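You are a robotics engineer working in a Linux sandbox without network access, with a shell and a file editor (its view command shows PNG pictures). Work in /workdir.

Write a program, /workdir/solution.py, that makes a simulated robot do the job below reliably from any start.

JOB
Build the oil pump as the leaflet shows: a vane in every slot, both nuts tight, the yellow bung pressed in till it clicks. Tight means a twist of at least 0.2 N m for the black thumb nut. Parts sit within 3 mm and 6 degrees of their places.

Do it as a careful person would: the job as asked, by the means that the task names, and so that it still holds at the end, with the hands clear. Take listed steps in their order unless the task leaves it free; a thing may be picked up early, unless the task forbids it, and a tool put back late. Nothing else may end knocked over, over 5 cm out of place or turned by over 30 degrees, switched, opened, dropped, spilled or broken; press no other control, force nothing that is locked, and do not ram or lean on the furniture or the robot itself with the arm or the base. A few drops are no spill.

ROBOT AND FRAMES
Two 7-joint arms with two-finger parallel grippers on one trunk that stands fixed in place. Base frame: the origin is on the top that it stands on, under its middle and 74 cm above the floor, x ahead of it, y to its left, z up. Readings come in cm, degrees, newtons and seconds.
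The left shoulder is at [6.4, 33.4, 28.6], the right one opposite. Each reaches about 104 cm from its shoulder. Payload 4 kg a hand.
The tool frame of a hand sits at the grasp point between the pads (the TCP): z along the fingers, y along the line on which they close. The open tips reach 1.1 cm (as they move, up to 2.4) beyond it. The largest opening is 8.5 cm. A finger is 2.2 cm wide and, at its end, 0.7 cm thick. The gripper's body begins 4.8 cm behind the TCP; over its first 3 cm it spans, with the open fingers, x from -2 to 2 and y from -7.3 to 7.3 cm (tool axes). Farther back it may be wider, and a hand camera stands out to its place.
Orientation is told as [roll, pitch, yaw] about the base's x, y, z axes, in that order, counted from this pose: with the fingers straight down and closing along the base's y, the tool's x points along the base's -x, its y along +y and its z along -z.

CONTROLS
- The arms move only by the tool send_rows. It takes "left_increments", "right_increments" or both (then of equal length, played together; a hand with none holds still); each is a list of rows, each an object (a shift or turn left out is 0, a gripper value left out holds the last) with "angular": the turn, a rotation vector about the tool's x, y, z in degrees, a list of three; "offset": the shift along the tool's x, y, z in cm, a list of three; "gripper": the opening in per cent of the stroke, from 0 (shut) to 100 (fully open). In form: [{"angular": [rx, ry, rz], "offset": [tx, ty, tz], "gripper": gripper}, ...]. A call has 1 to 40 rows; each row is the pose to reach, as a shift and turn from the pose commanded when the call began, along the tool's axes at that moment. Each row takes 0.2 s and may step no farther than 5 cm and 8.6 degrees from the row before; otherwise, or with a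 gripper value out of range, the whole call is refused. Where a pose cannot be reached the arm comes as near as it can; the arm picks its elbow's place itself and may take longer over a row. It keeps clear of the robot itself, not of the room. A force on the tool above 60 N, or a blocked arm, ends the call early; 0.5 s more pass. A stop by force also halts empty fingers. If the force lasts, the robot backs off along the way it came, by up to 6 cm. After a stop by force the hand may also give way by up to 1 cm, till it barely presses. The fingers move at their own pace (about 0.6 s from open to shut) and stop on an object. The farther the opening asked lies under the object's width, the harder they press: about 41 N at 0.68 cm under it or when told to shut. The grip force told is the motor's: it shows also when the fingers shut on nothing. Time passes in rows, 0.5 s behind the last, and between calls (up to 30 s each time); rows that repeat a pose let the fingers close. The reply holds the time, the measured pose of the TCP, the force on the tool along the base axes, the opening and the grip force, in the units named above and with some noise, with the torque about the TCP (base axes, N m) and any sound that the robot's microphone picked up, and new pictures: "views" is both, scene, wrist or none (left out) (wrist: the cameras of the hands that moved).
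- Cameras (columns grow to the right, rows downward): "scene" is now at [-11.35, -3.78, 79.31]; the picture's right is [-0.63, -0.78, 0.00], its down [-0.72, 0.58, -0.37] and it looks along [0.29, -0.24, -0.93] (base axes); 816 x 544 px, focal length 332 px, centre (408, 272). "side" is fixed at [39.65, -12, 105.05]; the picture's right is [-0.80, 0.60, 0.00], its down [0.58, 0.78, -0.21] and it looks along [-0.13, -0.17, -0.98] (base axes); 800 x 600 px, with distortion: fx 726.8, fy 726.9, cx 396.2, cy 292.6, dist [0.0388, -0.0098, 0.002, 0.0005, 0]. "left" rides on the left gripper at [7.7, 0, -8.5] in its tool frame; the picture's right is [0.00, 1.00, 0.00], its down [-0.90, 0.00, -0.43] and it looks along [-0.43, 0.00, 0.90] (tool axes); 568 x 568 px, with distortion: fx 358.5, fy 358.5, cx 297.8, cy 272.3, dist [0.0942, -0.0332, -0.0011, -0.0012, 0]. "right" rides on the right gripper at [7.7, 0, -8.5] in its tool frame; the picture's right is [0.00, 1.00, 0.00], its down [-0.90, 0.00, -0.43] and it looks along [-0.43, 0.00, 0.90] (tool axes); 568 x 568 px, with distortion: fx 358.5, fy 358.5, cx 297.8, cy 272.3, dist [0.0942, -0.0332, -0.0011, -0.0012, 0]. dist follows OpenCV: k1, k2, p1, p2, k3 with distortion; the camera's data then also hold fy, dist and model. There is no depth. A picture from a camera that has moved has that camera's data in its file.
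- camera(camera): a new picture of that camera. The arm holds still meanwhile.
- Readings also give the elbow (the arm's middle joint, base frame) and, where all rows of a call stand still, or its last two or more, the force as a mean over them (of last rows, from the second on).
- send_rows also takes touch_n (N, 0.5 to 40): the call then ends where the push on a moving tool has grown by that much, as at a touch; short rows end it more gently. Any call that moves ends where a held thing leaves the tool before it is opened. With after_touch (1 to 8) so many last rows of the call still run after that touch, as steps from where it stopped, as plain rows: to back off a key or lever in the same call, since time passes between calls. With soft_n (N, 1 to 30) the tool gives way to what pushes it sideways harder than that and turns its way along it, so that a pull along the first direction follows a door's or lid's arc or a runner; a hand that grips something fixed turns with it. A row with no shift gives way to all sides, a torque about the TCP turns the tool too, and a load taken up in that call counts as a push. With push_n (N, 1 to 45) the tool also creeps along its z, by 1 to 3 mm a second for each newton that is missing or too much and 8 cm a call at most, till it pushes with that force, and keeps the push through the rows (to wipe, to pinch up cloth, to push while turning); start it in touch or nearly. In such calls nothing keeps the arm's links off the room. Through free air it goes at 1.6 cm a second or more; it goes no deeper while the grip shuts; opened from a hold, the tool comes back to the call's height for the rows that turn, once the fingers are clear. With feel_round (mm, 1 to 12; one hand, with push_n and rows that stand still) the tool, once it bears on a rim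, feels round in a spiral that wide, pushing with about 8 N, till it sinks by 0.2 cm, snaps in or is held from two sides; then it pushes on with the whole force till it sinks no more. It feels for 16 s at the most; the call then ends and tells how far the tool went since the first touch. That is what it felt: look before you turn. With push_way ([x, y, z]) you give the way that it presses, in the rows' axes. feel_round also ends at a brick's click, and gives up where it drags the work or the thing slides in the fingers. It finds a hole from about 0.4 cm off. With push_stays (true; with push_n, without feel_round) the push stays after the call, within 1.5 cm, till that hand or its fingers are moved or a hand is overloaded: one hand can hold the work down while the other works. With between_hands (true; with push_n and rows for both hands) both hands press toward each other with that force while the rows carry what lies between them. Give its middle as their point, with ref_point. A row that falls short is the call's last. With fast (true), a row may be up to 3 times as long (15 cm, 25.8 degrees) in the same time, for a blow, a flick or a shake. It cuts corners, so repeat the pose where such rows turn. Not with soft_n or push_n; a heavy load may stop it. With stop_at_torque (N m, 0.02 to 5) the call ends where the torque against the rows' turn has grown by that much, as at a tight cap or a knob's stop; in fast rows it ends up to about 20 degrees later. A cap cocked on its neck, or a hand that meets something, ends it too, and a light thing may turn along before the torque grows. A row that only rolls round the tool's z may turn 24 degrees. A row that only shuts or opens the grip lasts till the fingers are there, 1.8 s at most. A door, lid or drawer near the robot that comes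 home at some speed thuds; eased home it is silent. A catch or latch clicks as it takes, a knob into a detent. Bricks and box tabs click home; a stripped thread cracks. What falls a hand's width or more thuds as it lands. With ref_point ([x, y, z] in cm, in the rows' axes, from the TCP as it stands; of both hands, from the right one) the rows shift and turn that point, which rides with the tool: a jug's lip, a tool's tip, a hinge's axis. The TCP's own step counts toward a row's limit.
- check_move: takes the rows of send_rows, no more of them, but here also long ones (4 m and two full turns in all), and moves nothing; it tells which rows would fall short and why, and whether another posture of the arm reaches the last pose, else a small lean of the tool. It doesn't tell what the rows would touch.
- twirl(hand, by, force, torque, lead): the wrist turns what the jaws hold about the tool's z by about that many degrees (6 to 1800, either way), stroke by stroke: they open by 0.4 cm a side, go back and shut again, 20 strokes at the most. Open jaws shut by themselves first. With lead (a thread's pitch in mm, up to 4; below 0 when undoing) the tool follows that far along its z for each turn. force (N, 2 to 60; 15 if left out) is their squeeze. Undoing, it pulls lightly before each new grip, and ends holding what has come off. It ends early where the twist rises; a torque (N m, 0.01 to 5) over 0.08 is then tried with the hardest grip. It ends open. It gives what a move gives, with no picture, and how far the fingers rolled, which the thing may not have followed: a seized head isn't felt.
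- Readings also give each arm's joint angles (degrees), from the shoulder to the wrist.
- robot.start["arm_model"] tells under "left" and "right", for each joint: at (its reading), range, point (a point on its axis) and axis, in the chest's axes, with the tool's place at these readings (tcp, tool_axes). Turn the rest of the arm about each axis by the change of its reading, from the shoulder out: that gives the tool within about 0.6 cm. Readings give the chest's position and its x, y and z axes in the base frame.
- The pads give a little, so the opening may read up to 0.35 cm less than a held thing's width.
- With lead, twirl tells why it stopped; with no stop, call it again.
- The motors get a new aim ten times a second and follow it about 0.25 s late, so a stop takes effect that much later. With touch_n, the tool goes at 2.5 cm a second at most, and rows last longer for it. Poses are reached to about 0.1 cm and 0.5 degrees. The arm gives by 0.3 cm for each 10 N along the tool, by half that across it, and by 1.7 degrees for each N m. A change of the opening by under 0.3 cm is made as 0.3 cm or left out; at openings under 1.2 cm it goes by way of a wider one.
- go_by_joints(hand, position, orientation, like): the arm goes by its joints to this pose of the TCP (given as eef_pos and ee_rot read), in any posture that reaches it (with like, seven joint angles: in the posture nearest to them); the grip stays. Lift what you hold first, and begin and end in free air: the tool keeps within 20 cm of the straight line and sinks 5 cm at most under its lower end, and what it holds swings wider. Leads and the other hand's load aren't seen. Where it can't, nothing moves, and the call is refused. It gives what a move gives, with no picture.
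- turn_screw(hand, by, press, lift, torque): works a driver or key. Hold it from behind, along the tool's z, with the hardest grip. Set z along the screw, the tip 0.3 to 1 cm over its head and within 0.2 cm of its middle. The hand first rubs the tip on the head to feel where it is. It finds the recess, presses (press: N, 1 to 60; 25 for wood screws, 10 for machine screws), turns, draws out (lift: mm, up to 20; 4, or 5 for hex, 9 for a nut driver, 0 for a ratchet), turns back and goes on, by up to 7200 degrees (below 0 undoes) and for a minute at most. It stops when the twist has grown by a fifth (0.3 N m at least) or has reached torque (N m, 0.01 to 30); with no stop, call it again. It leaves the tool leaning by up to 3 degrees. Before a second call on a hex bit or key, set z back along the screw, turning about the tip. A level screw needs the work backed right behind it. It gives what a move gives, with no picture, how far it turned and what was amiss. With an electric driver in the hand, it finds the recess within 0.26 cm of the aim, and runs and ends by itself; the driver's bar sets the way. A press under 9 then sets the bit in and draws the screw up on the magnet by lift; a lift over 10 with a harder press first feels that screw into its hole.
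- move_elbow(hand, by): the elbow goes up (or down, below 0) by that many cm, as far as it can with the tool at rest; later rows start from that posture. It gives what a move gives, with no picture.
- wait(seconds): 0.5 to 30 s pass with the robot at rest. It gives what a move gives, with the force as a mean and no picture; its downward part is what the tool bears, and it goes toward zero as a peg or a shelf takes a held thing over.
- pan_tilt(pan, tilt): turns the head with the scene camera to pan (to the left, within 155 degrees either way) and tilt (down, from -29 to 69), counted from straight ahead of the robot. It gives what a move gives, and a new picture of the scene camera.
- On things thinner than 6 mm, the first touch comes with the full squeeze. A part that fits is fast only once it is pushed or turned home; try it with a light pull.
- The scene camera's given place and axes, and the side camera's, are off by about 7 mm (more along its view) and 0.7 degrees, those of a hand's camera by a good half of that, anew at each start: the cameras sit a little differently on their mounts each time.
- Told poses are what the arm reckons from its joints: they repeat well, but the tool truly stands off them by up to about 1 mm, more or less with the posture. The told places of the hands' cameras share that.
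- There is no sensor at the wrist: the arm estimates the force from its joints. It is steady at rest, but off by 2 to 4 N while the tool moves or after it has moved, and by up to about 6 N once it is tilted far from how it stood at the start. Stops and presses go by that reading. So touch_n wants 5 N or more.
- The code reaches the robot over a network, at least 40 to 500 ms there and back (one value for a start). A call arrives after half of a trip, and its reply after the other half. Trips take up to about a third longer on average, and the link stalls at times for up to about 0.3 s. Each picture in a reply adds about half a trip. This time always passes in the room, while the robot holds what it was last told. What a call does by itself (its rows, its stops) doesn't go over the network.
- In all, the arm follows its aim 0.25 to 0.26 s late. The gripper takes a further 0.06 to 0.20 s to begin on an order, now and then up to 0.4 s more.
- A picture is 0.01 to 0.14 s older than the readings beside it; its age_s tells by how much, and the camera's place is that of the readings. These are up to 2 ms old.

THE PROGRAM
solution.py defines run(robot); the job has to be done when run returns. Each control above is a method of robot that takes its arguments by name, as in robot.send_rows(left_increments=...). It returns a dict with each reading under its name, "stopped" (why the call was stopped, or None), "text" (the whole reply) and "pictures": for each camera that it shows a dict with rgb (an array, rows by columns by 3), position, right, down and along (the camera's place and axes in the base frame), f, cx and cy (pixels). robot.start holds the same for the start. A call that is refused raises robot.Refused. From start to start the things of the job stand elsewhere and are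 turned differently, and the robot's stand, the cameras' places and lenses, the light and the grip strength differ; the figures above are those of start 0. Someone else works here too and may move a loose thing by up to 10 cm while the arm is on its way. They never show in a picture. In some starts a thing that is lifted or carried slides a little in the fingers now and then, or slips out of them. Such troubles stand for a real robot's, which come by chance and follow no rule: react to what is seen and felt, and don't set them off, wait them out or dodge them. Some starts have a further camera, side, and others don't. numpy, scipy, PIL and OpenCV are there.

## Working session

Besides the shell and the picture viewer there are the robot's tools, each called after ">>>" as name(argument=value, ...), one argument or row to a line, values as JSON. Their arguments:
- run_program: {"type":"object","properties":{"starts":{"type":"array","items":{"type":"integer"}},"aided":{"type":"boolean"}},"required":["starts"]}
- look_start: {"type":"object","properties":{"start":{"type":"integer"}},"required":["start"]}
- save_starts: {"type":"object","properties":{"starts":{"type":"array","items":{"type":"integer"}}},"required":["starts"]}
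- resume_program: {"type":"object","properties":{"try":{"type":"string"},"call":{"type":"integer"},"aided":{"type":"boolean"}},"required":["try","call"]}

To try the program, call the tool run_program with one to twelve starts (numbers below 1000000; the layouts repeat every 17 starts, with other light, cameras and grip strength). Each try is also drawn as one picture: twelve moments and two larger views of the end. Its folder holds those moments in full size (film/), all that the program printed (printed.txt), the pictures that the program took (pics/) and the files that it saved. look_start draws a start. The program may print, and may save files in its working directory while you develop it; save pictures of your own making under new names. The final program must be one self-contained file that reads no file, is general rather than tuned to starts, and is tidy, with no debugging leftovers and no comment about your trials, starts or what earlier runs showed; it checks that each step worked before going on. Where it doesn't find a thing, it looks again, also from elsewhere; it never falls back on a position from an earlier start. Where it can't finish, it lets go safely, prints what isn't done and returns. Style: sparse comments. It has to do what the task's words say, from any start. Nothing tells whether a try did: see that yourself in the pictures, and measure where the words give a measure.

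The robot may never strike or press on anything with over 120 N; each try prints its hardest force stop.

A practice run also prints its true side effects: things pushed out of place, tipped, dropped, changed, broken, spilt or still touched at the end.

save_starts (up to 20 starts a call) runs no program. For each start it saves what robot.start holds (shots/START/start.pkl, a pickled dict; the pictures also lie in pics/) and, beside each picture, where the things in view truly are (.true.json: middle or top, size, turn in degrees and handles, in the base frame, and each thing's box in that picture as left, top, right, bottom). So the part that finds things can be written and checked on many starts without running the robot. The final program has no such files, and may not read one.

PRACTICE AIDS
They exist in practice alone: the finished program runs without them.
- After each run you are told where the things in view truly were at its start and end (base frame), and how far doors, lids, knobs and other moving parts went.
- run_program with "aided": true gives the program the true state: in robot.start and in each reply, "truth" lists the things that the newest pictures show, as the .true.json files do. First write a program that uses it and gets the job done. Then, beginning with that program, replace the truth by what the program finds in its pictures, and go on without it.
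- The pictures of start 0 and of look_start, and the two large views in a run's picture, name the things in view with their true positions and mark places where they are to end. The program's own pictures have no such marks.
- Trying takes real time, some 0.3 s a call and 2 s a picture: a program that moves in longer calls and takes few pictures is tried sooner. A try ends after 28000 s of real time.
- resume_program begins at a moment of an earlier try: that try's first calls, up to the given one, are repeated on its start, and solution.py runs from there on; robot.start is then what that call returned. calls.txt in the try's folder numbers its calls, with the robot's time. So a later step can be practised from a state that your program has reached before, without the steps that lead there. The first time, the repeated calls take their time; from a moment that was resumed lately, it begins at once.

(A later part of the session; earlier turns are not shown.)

View /workdir/m0.png

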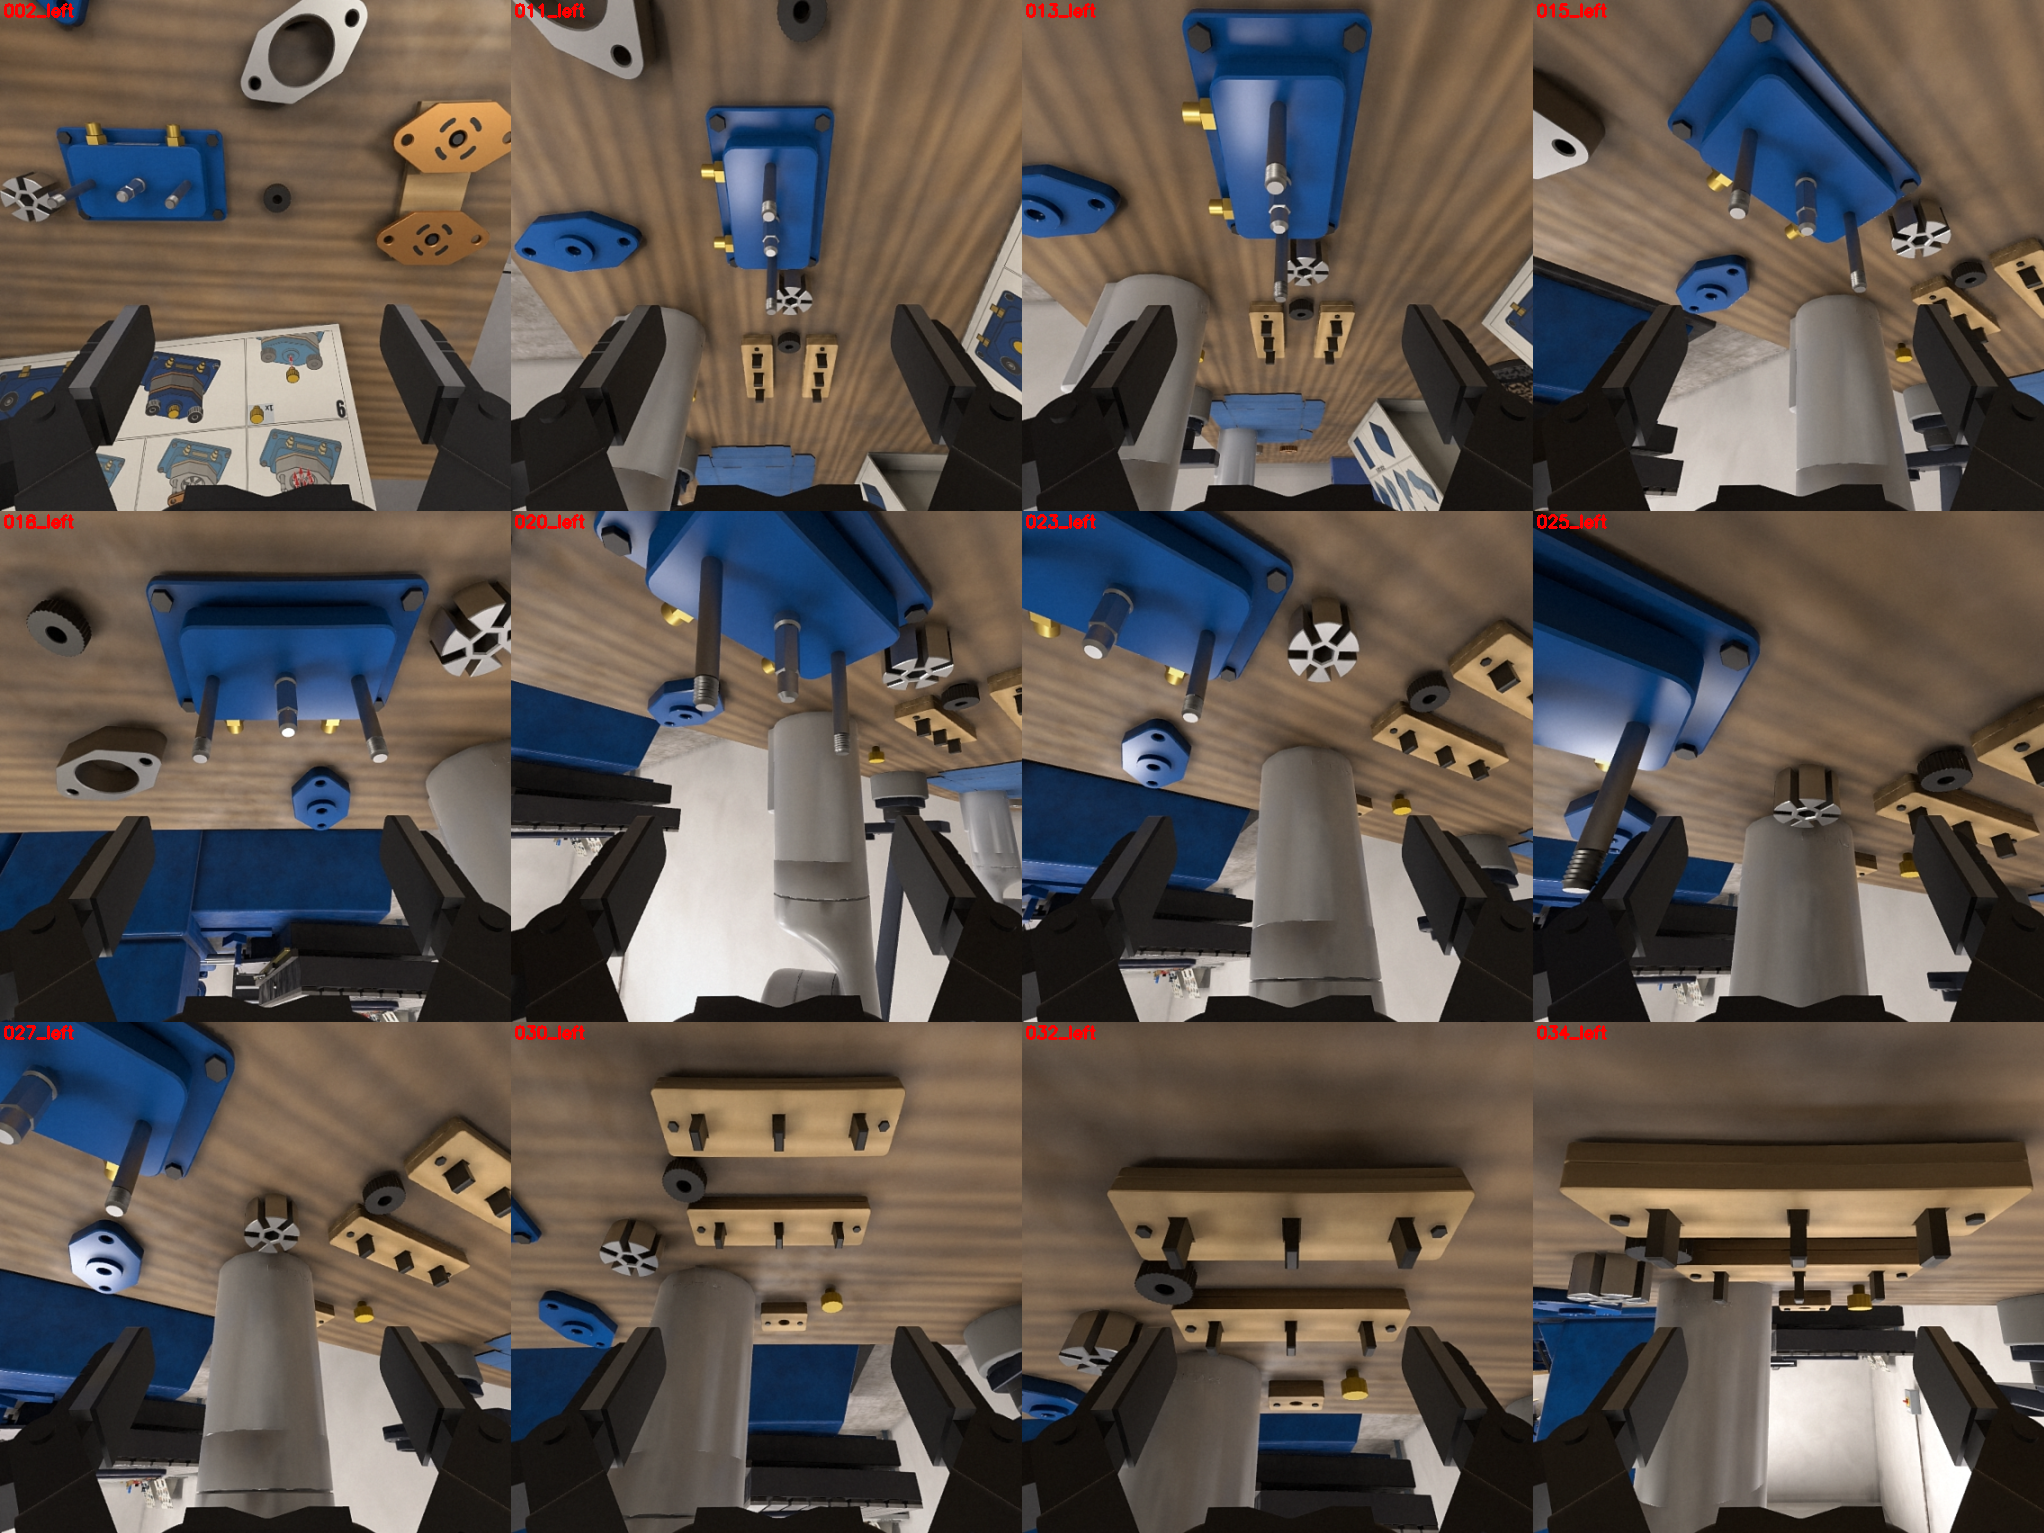

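View /workdir/m1.png

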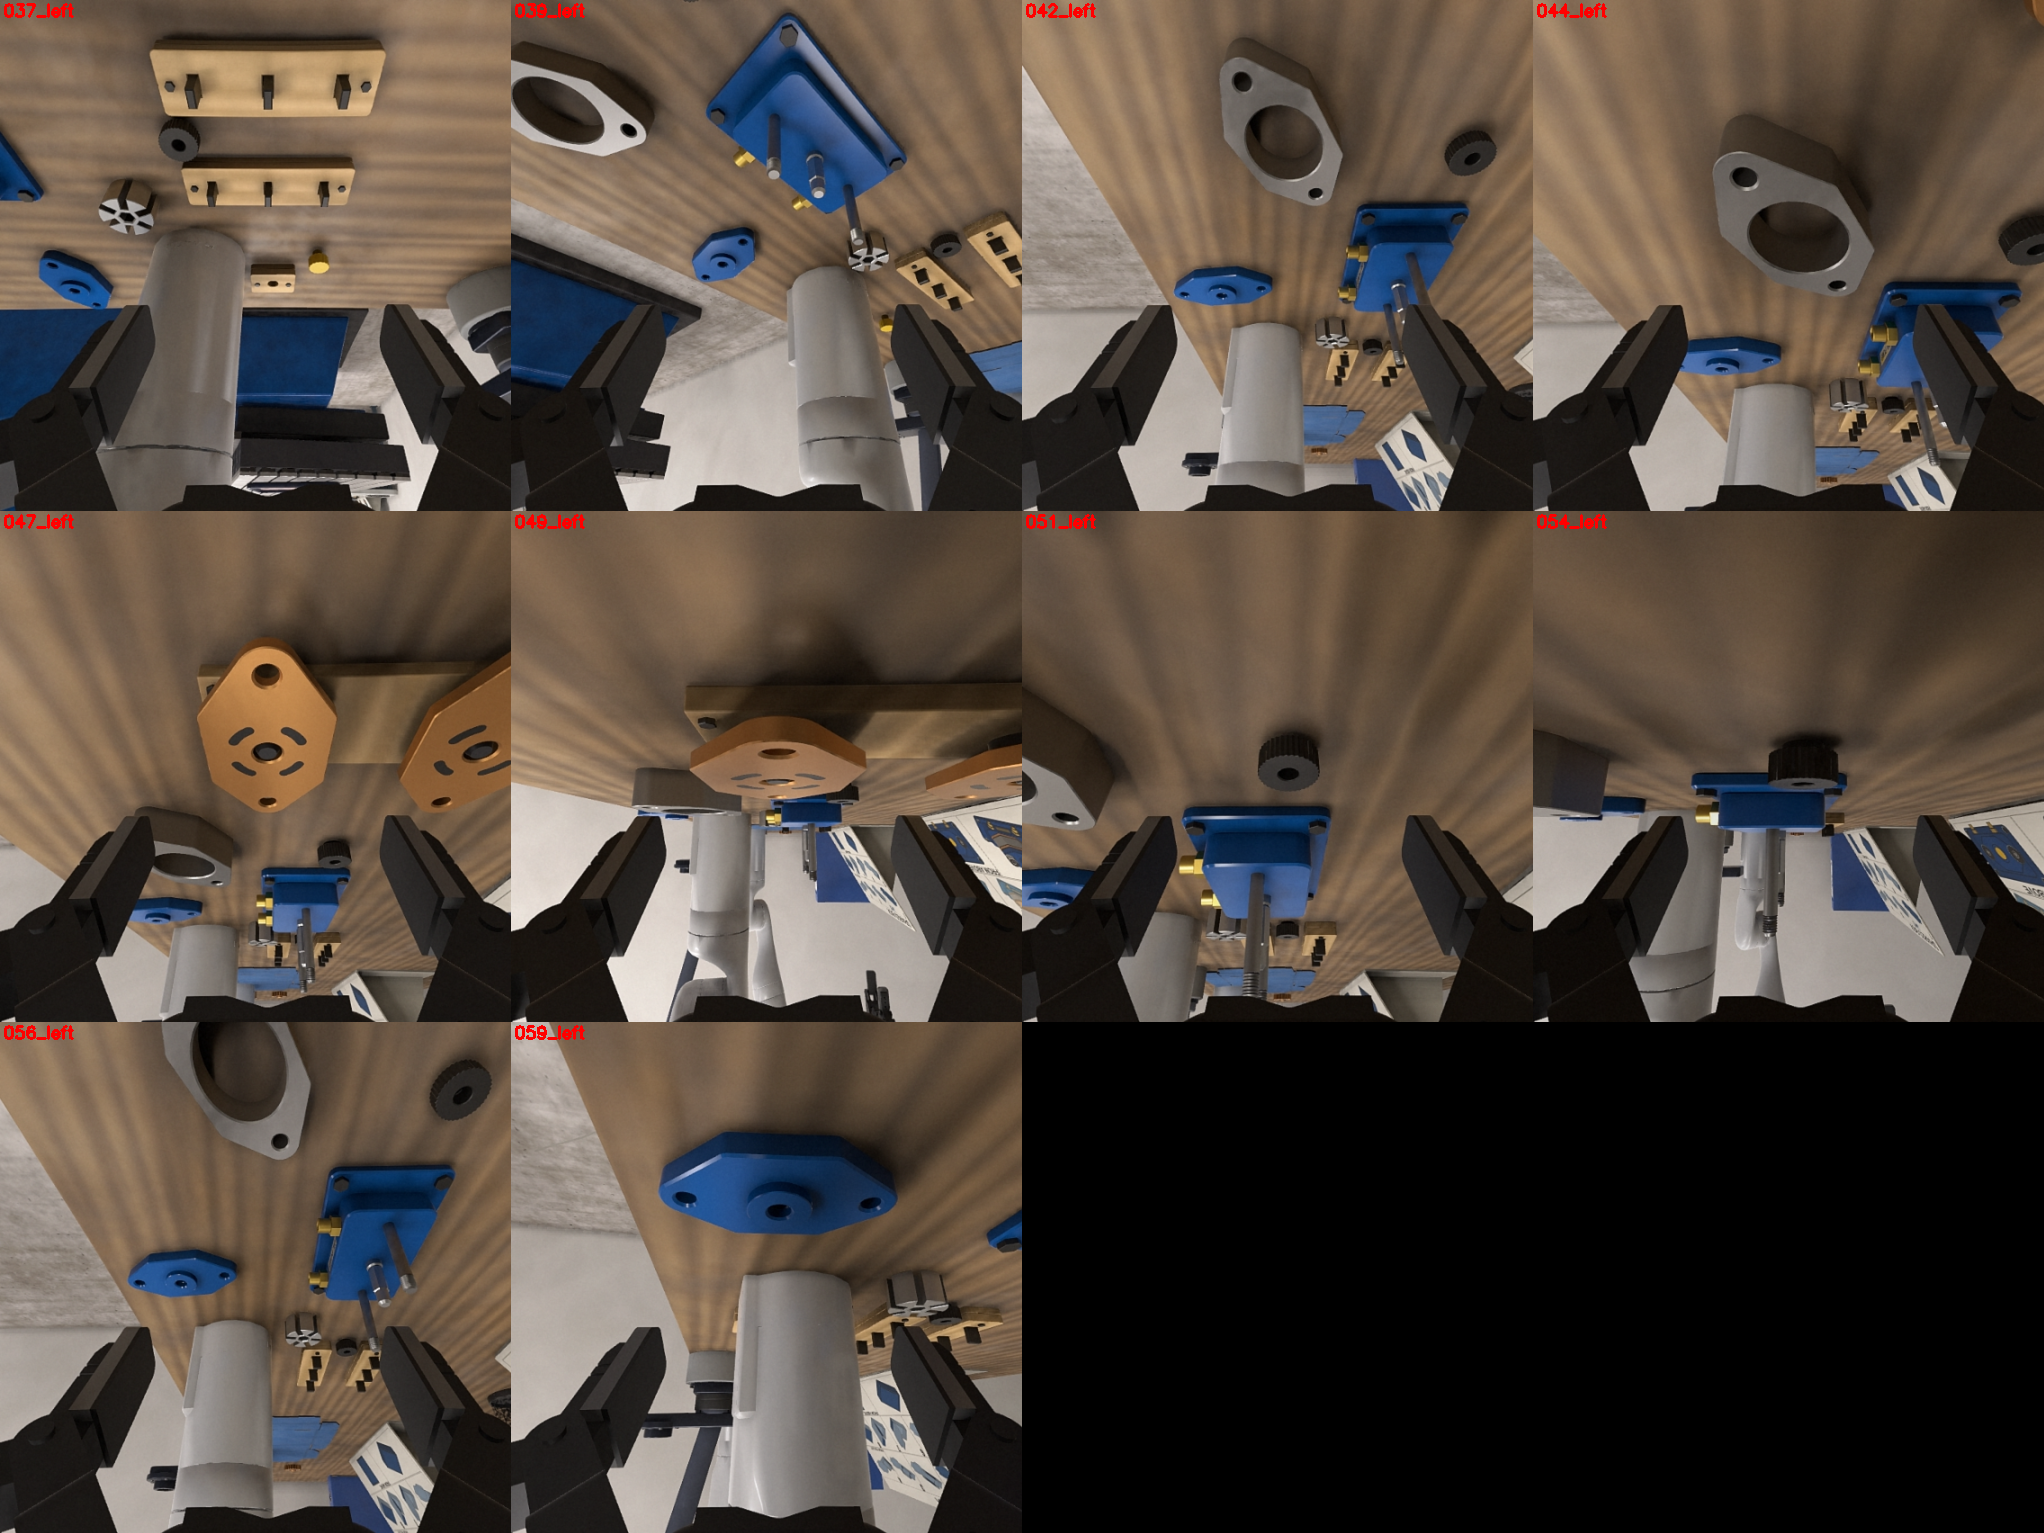

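```bash
cd /workdir; python3 - <<'E'
import cv2,numpy as np
def c(n,x,y,w,h,k):
    im=cv2.imread(f'runs/003_start2/pics/{n:03d}_left.png')[y:y+h,x:x+w]
    im=(255*(im/255.)**0.7).astype(np.uint8)
    return cv2.resize(im,None,fx=k,fy=k,interpolation=cv2.INTER_CUBIC)
a=np.hstack([c(20,190,40,200,240,4),c(23,60,70,100,120,8),c(25,10,220,100,200,4.8)])
b=np.hstack([c(23,285,85,100,120,8),c(18,270,160,100,120,8),c(18,480,60,60,120,8)])
cv2.imwrite('t.png',np.vstack([a,b])[::1])
E
```

```text
(no output)
```

View /workdir/t.png

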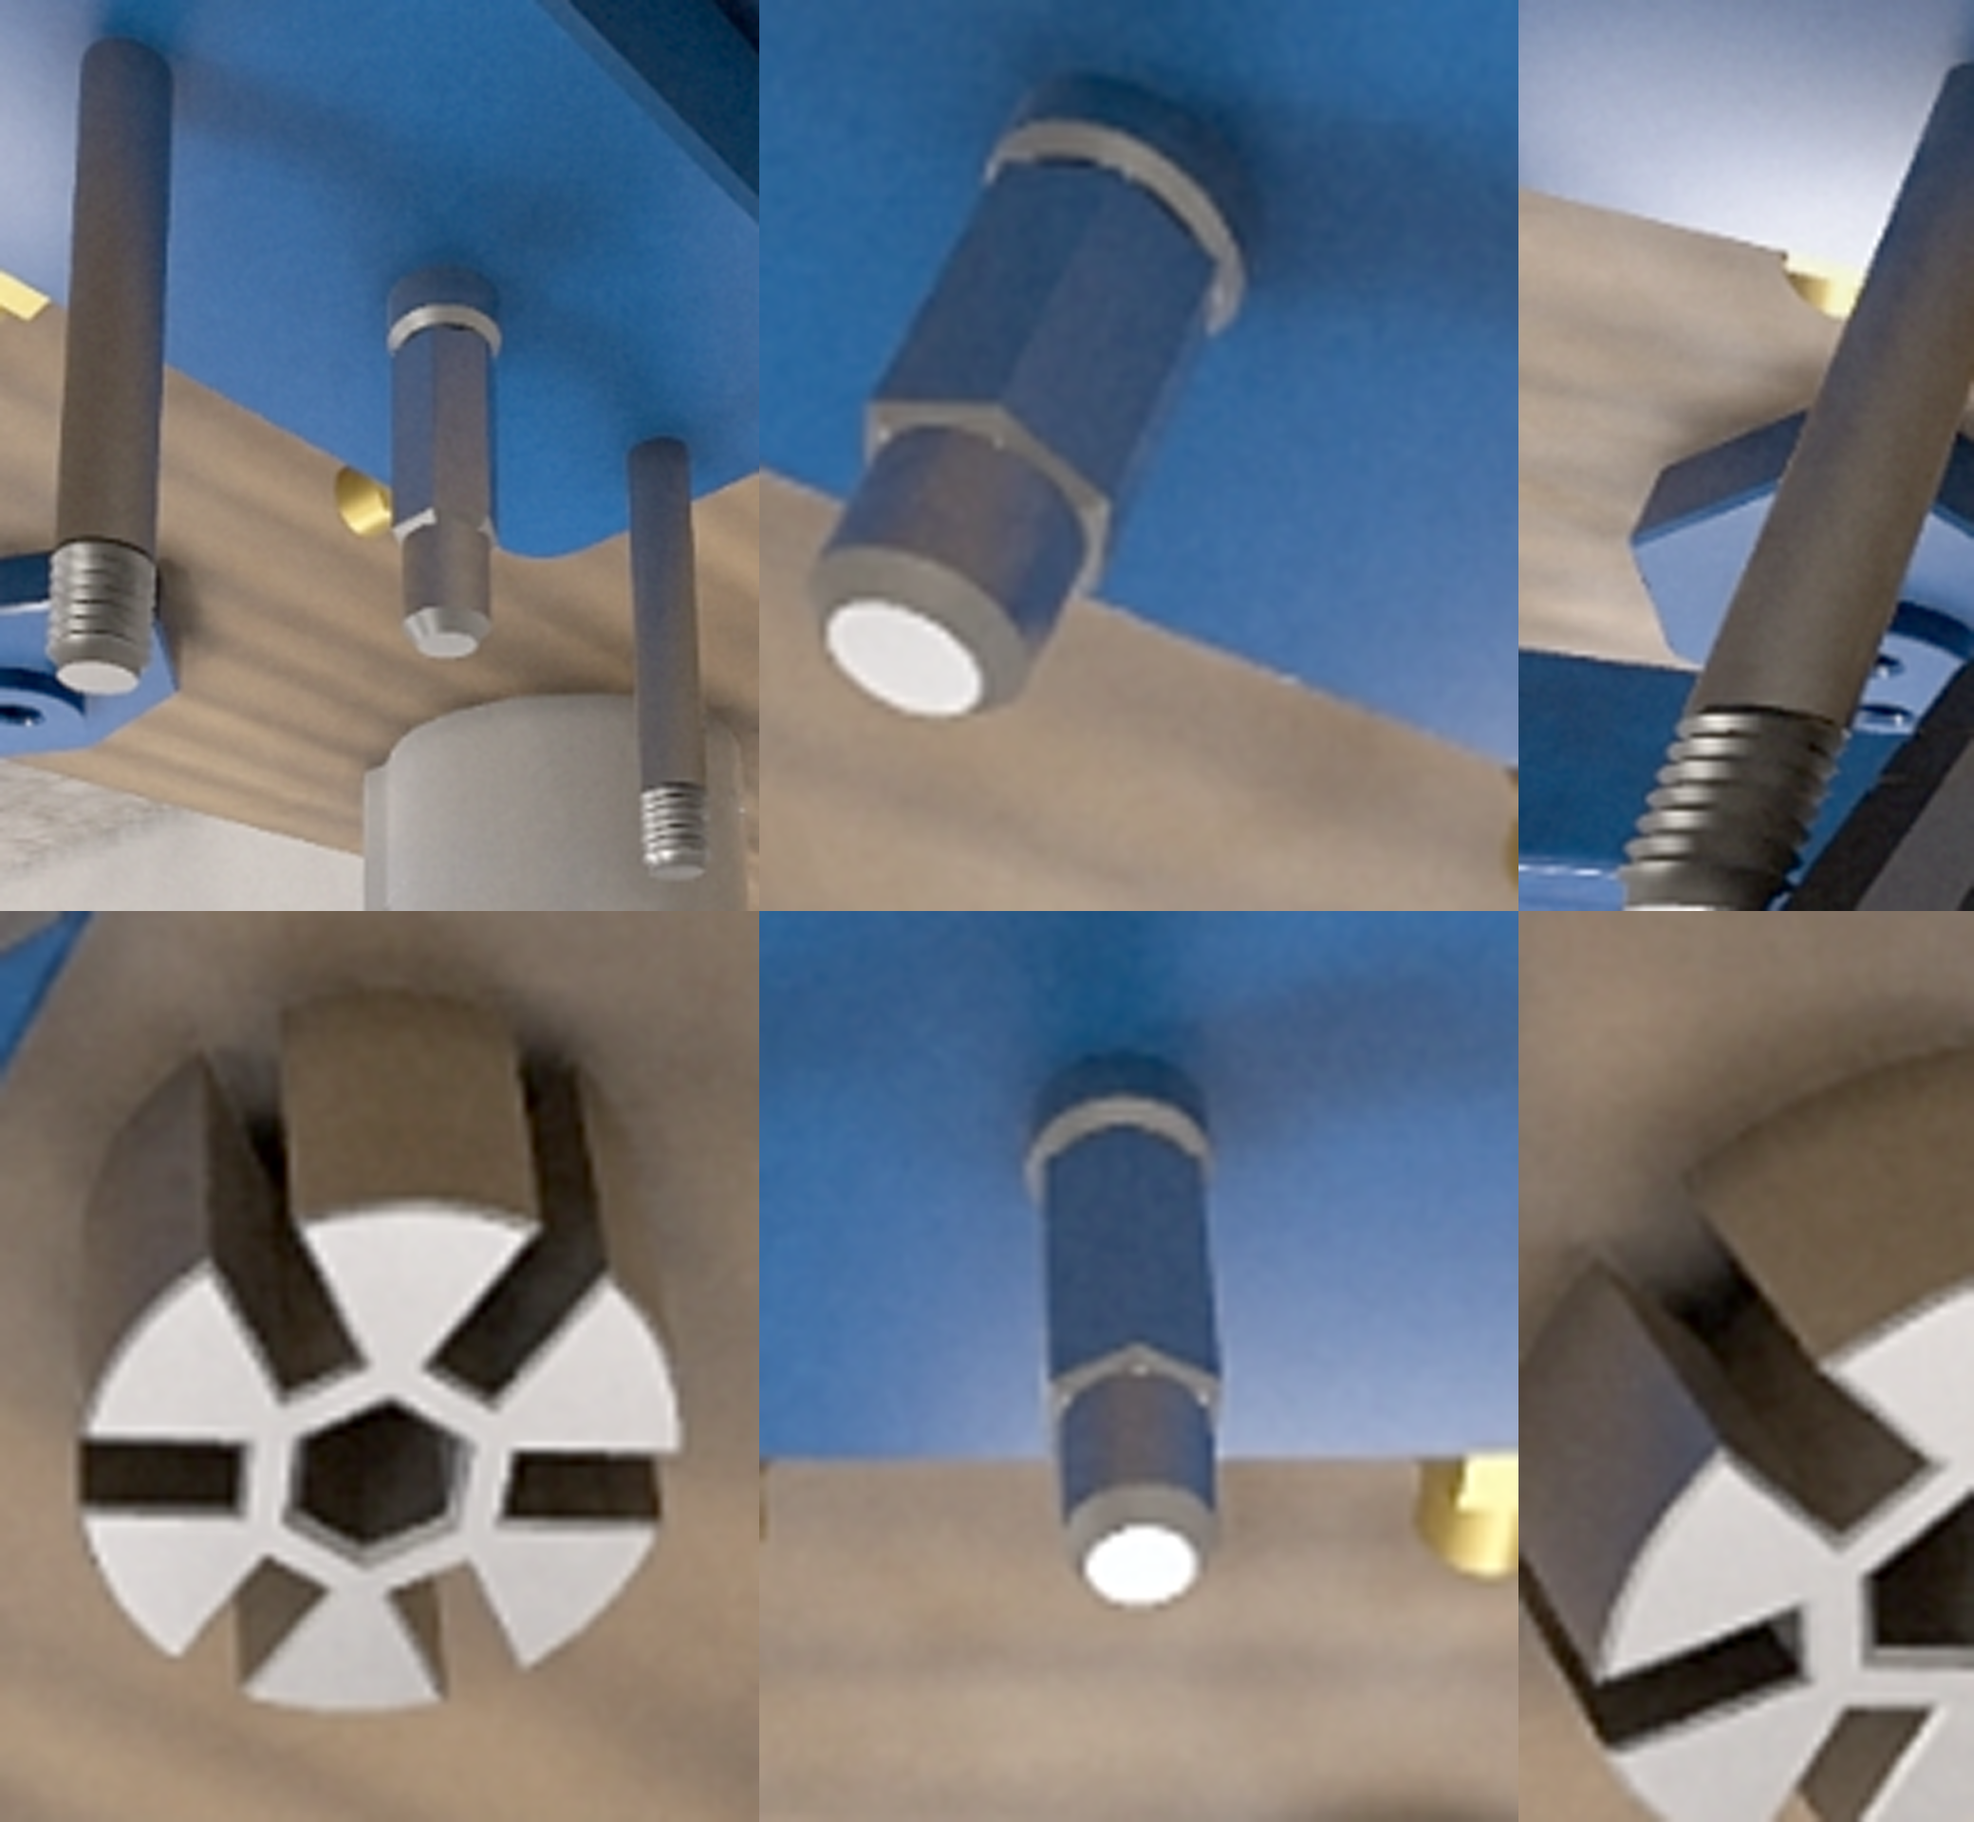

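```bash
cd /workdir; cat > dev/ba0.py <<'E'
import pickle,numpy as np,cv2,json,glob
from scipy.spatial.transform import Rotation as Ro
from scipy.optimize import least_squares
np.set_printoptions(precision=3,suppress=True,linewidth=200)
ids=[2,11,13,15,18,20,23,25,27,30,32,34,37,39,42,44,47,49,51,54,56,59]
C={i:json.load(open(f'runs/003_start2/pics/{i:03d}_left.json')) for i in ids}
K=np.array([[358.5,0,297.8],[0,358.5,272.3],[0,0,1]]);D=np.array(C[2]['dist'],float)
def M(m,i,x,y):
    k=ids.index(i)-12*m; return ((x-511*(k%4))/.9,(y-511*(k//4))/.9)
obs={'studA':[(0,2,171,203),(0,11,769,215),(0,13,1275,186),(0,15,1738,212),(0,18,199,757),(0,20,705,706),(1,39,773,174),(1,56,407,1284)],
'studB':[(0,2,55,203),(0,11,771,308),(0,13,1279,298),(0,15,1859,289),(0,18,380,758),(0,20,842,751),(0,23,1191,716),(0,25,1577,888),(0,27,115,1210),(1,39,857,238)],
'shaft':[(0,2,122,196),(0,11,770,251),(0,13,1279,226),(0,15,1807,230),(0,18,288,731),(0,20,787,697),(0,23,1093,651),(0,27,8,1137),(1,39,817,193),(1,56,384,1302)],
'b1':[(0,2,216,138),(0,11,717,125),(0,13,1199,39),(0,15,1681,131),(1,39,717,117),(1,42,1367,219),(1,44,1897,300),(1,56,340,1184)],
'b2':[(0,2,217,214),(0,11,822,124),(0,13,1355,38),(0,15,1761,28),(0,18,163,600),(0,20,615,541),(1,39,788,36),(1,42,1458,217),(1,44,2010,298),(1,56,443,1184)],
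'b3':[(0,15,1909,189),(0,18,412,600),(0,20,915,614),(0,23,1276,580),(0,25,1735,656),(0,27,217,1071),(1,39,897,163)],
'nut':[(0,2,276,198),(0,11,800,16),(0,18,56,633),(1,42,1472,158),(1,51,1288,773),(1,56,462,1094)],
'ringh':[(0,2,253,83),(0,11,621,55),(0,15,1565,149),(1,39,628,129),(1,42,1315,193),(1,44,1838,286),(1,56,279,1141)],
'ringh2':[(0,2,352,17),(1,42,1241,81),(1,44,1743,176)],
'rotor':[(0,11,793,300),(0,15,1920,240),(0,23,1323,655),(0,25,1807,812),(0,27,271,1235),(0,30,630,1258),(1,37,126,217),(1,39,868,259)],
'cover':[(0,11,573,249),(0,15,1710,295),(0,18,321,808),(0,23,1152,766),(0,27,104,1271),(1,42,1221,295),(1,59,777,1211),(1,56,180,1282)],
'v1':[(0,30,779,1140),(0,32,1291,1256),(0,34,1798,1261),(1,37,268,100)],
'rs':[(0,30,673,1126),(0,32,1143,1232),(0,34,1620,1220),(1,37,170,86),(0,27,441,1161),(0,23,1485,661)],
'rs2':[(0,30,883,1126),(0,32,1438,1232),(0,34,1975,1219),(1,37,366,86)],
}
def cam(i,d):
    c=C[i];R=np.array([c['right'],c['down'],c['along']]).T
    return np.array(c['position'])+R@d[:3],R@Ro.from_rotvec(d[3:6]).as_matrix()
def proj(i,d,P):
    o,R=cam(i,d);q=(np.atleast_2d(P)-o)@R
    return cv2.projectPoints(q,np.zeros(3),np.zeros(3),K,D)[0][:,0]
def onz(i,d,uv,z):
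    o,R=cam(i,d);x=cv2.undistortPoints(np.array([[uv]],float),K,D)[0,0];v=R@[x[0],x[1],1];return o+v*(z-o[2])/v[2]
names=list(obs)
def res(x):
    return np.concatenate([proj(i,x,x[6+3*k:9+3*k])[0]-M(m,i,u,v) for k,n in enumerate(names) for m,i,u,v in obs[n]])
x0=np.concatenate([np.zeros(6)]+[onz(obs[n][0][1],np.zeros(6),M(*obs[n][0]),3) for n in names])
s=least_squares(res,x0,loss='soft_l1');dl=s.x[:6]
if __name__=='__main__':
    print(dl,np.median(abs(s.fun)),abs(s.fun).max())
    for k,n in enumerate(names):print(n,s.x[6+3*k:9+3*k])
E
python3 dev/ba0.py
cat > dev/ortho0.py <<'E'
from ba0 import *
def ortho(i,c,yaw,z,w,h,k=80):
    u,v=np.meshgrid((np.arange(int(w*k))-w*k/2)/k,-(np.arange(int(h*k))-h*k/2)/k);a=np.radians(yaw)
    P=np.stack([c[0]+u*np.cos(a)-v*np.sin(a),c[1]+u*np.sin(a)+v*np.cos(a),u*0+z],-1)
    m=proj(i,dl,P.reshape(-1,3)).reshape(*u.shape,2).astype(np.float32)
    im=cv2.remap(cv2.imread(f'runs/003_start2/pics/{i:03d}_left.png'),m,None,cv2.INTER_CUBIC)
    im=(255*(im/255.)**0.75).astype(np.uint8);o=im.copy()
    for t in range(-9,10):
        x=int(w*k/2+t*k);y=int(h*k/2+t*k)
        cv2.line(o,(x,0),(x,9999),(0,255,0),1);cv2.line(o,(0,y),(9999,y),(0,255,0),1)
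    return cv2.addWeighted(im,.7,o,.3,0)
if __name__=='__main__':
  cv2.imwrite('t.png',np.vstack([np.hstack([ortho(47,(15,77.5),90,2.5,12,7),ortho(42,(8.8,64.5),120,2.4,12,7)]),np.hstack([ortho(59,(2.2,46.8),8,1.2,12,7),ortho(18,(18.5,51),90,2.8,12,7)]),np.hstack([ortho(18,(18.5,51),90,0.6,18,10.5,53.34),ortho(30,(24,26),90,1.6,14.4,8.4,66.67)])]))
E
PYTHONPATH=dev python3 dev/ortho0.py
```

```text
[ 0.078 -0.153 -0.349 -0.004 -0.001  0.002] 0.5926571013296495 179.04246565801535
studA [18.582 54.986  8.178]
studB [18.581 46.996  8.238]
shaft [18.543 50.942  6.523]
b1 [15.135 57.181  1.007]
b2 [21.98  57.17   1.011]
b3 [21.976 44.735  0.949]
nut [20.39  62.85   1.355]
ringh [10.869 61.04   2.347]
ringh2 [ 6.883 68.021  2.162]
rotor [14.394 37.199  2.234]
cover [ 2.149 46.887  1.62 ]
v1 [24.129 25.948  2.795]
rs [24.11  31.572  1.452]
rs2 [24.083 20.326  1.45 ]Traceback (most recent call last):
  File "/workdir/dev/ortho0.py", line 1, in <module>
    from ba0 import *
  File "/workdir/dev/ba0.py", line 1, in <module>
    import pickle,numpy as np,cv2,json,glob
ModuleNotFoundError: No module named 'cv2'
```

View /workdir/t.png

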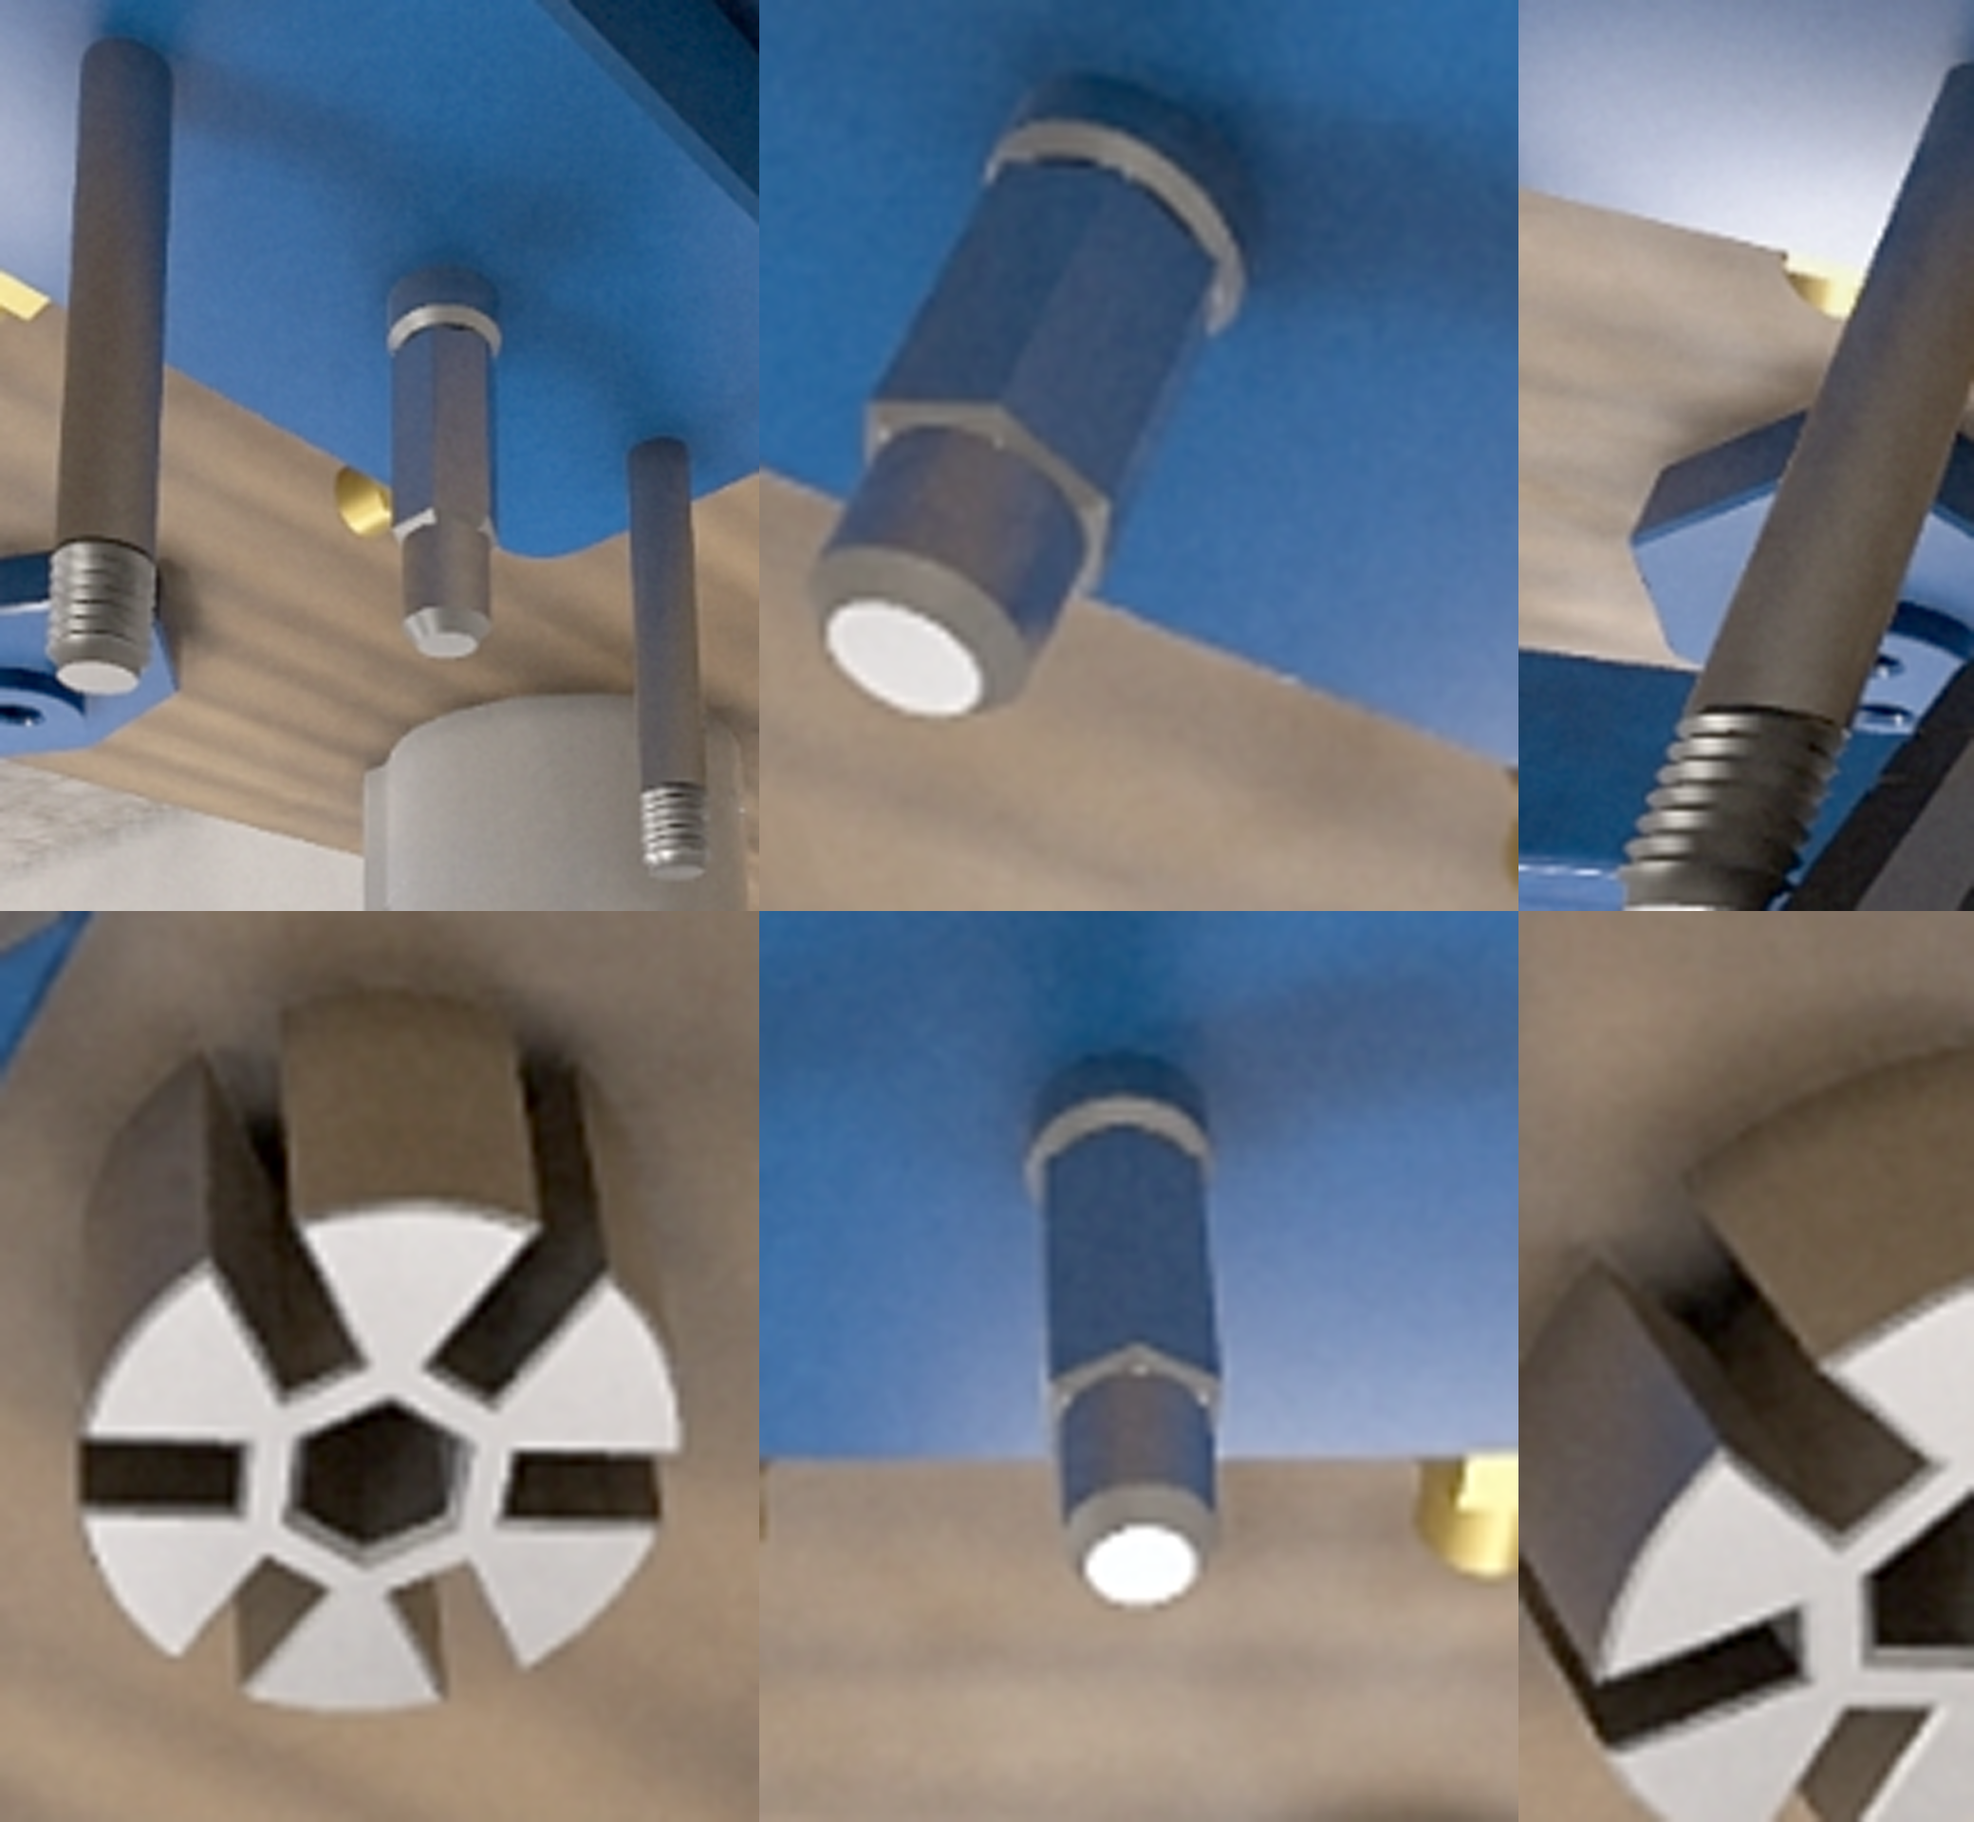

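```bash
cd /workdir; sed -i "s/^'rotor':\[(0,11,793,300),(0,15,1920,240),(0,23,1323,655),/'rotor':[/" dev/ba0.py; python3 dev/ba0.py | head -4;  sed -i "s/u\*0+z\]/u*0+z-0.13]/; s/(18.5,51),90,2.8/(18.58,50.98),90,2.4/; s/(18.5,51),90,0.6/(18.58,50.98),90,0.8/; s/(24,26),90,1.6/(24.1,25.95),90,1.4/; s/(8.8,64.5)/(8.88,64.53)/; s/(2.2,46.8)/(2.17,46.88)/" dev/ortho0.py; python3 dev/ortho0.py
```

```text
[ 0.061 -0.145 -0.346 -0.003  0.     0.002] 0.5502730953100752 179.24613102388693
studA [18.58  54.989  8.183]
studB [18.582 46.996  8.241]
shaft [18.542 50.944  6.526]
```

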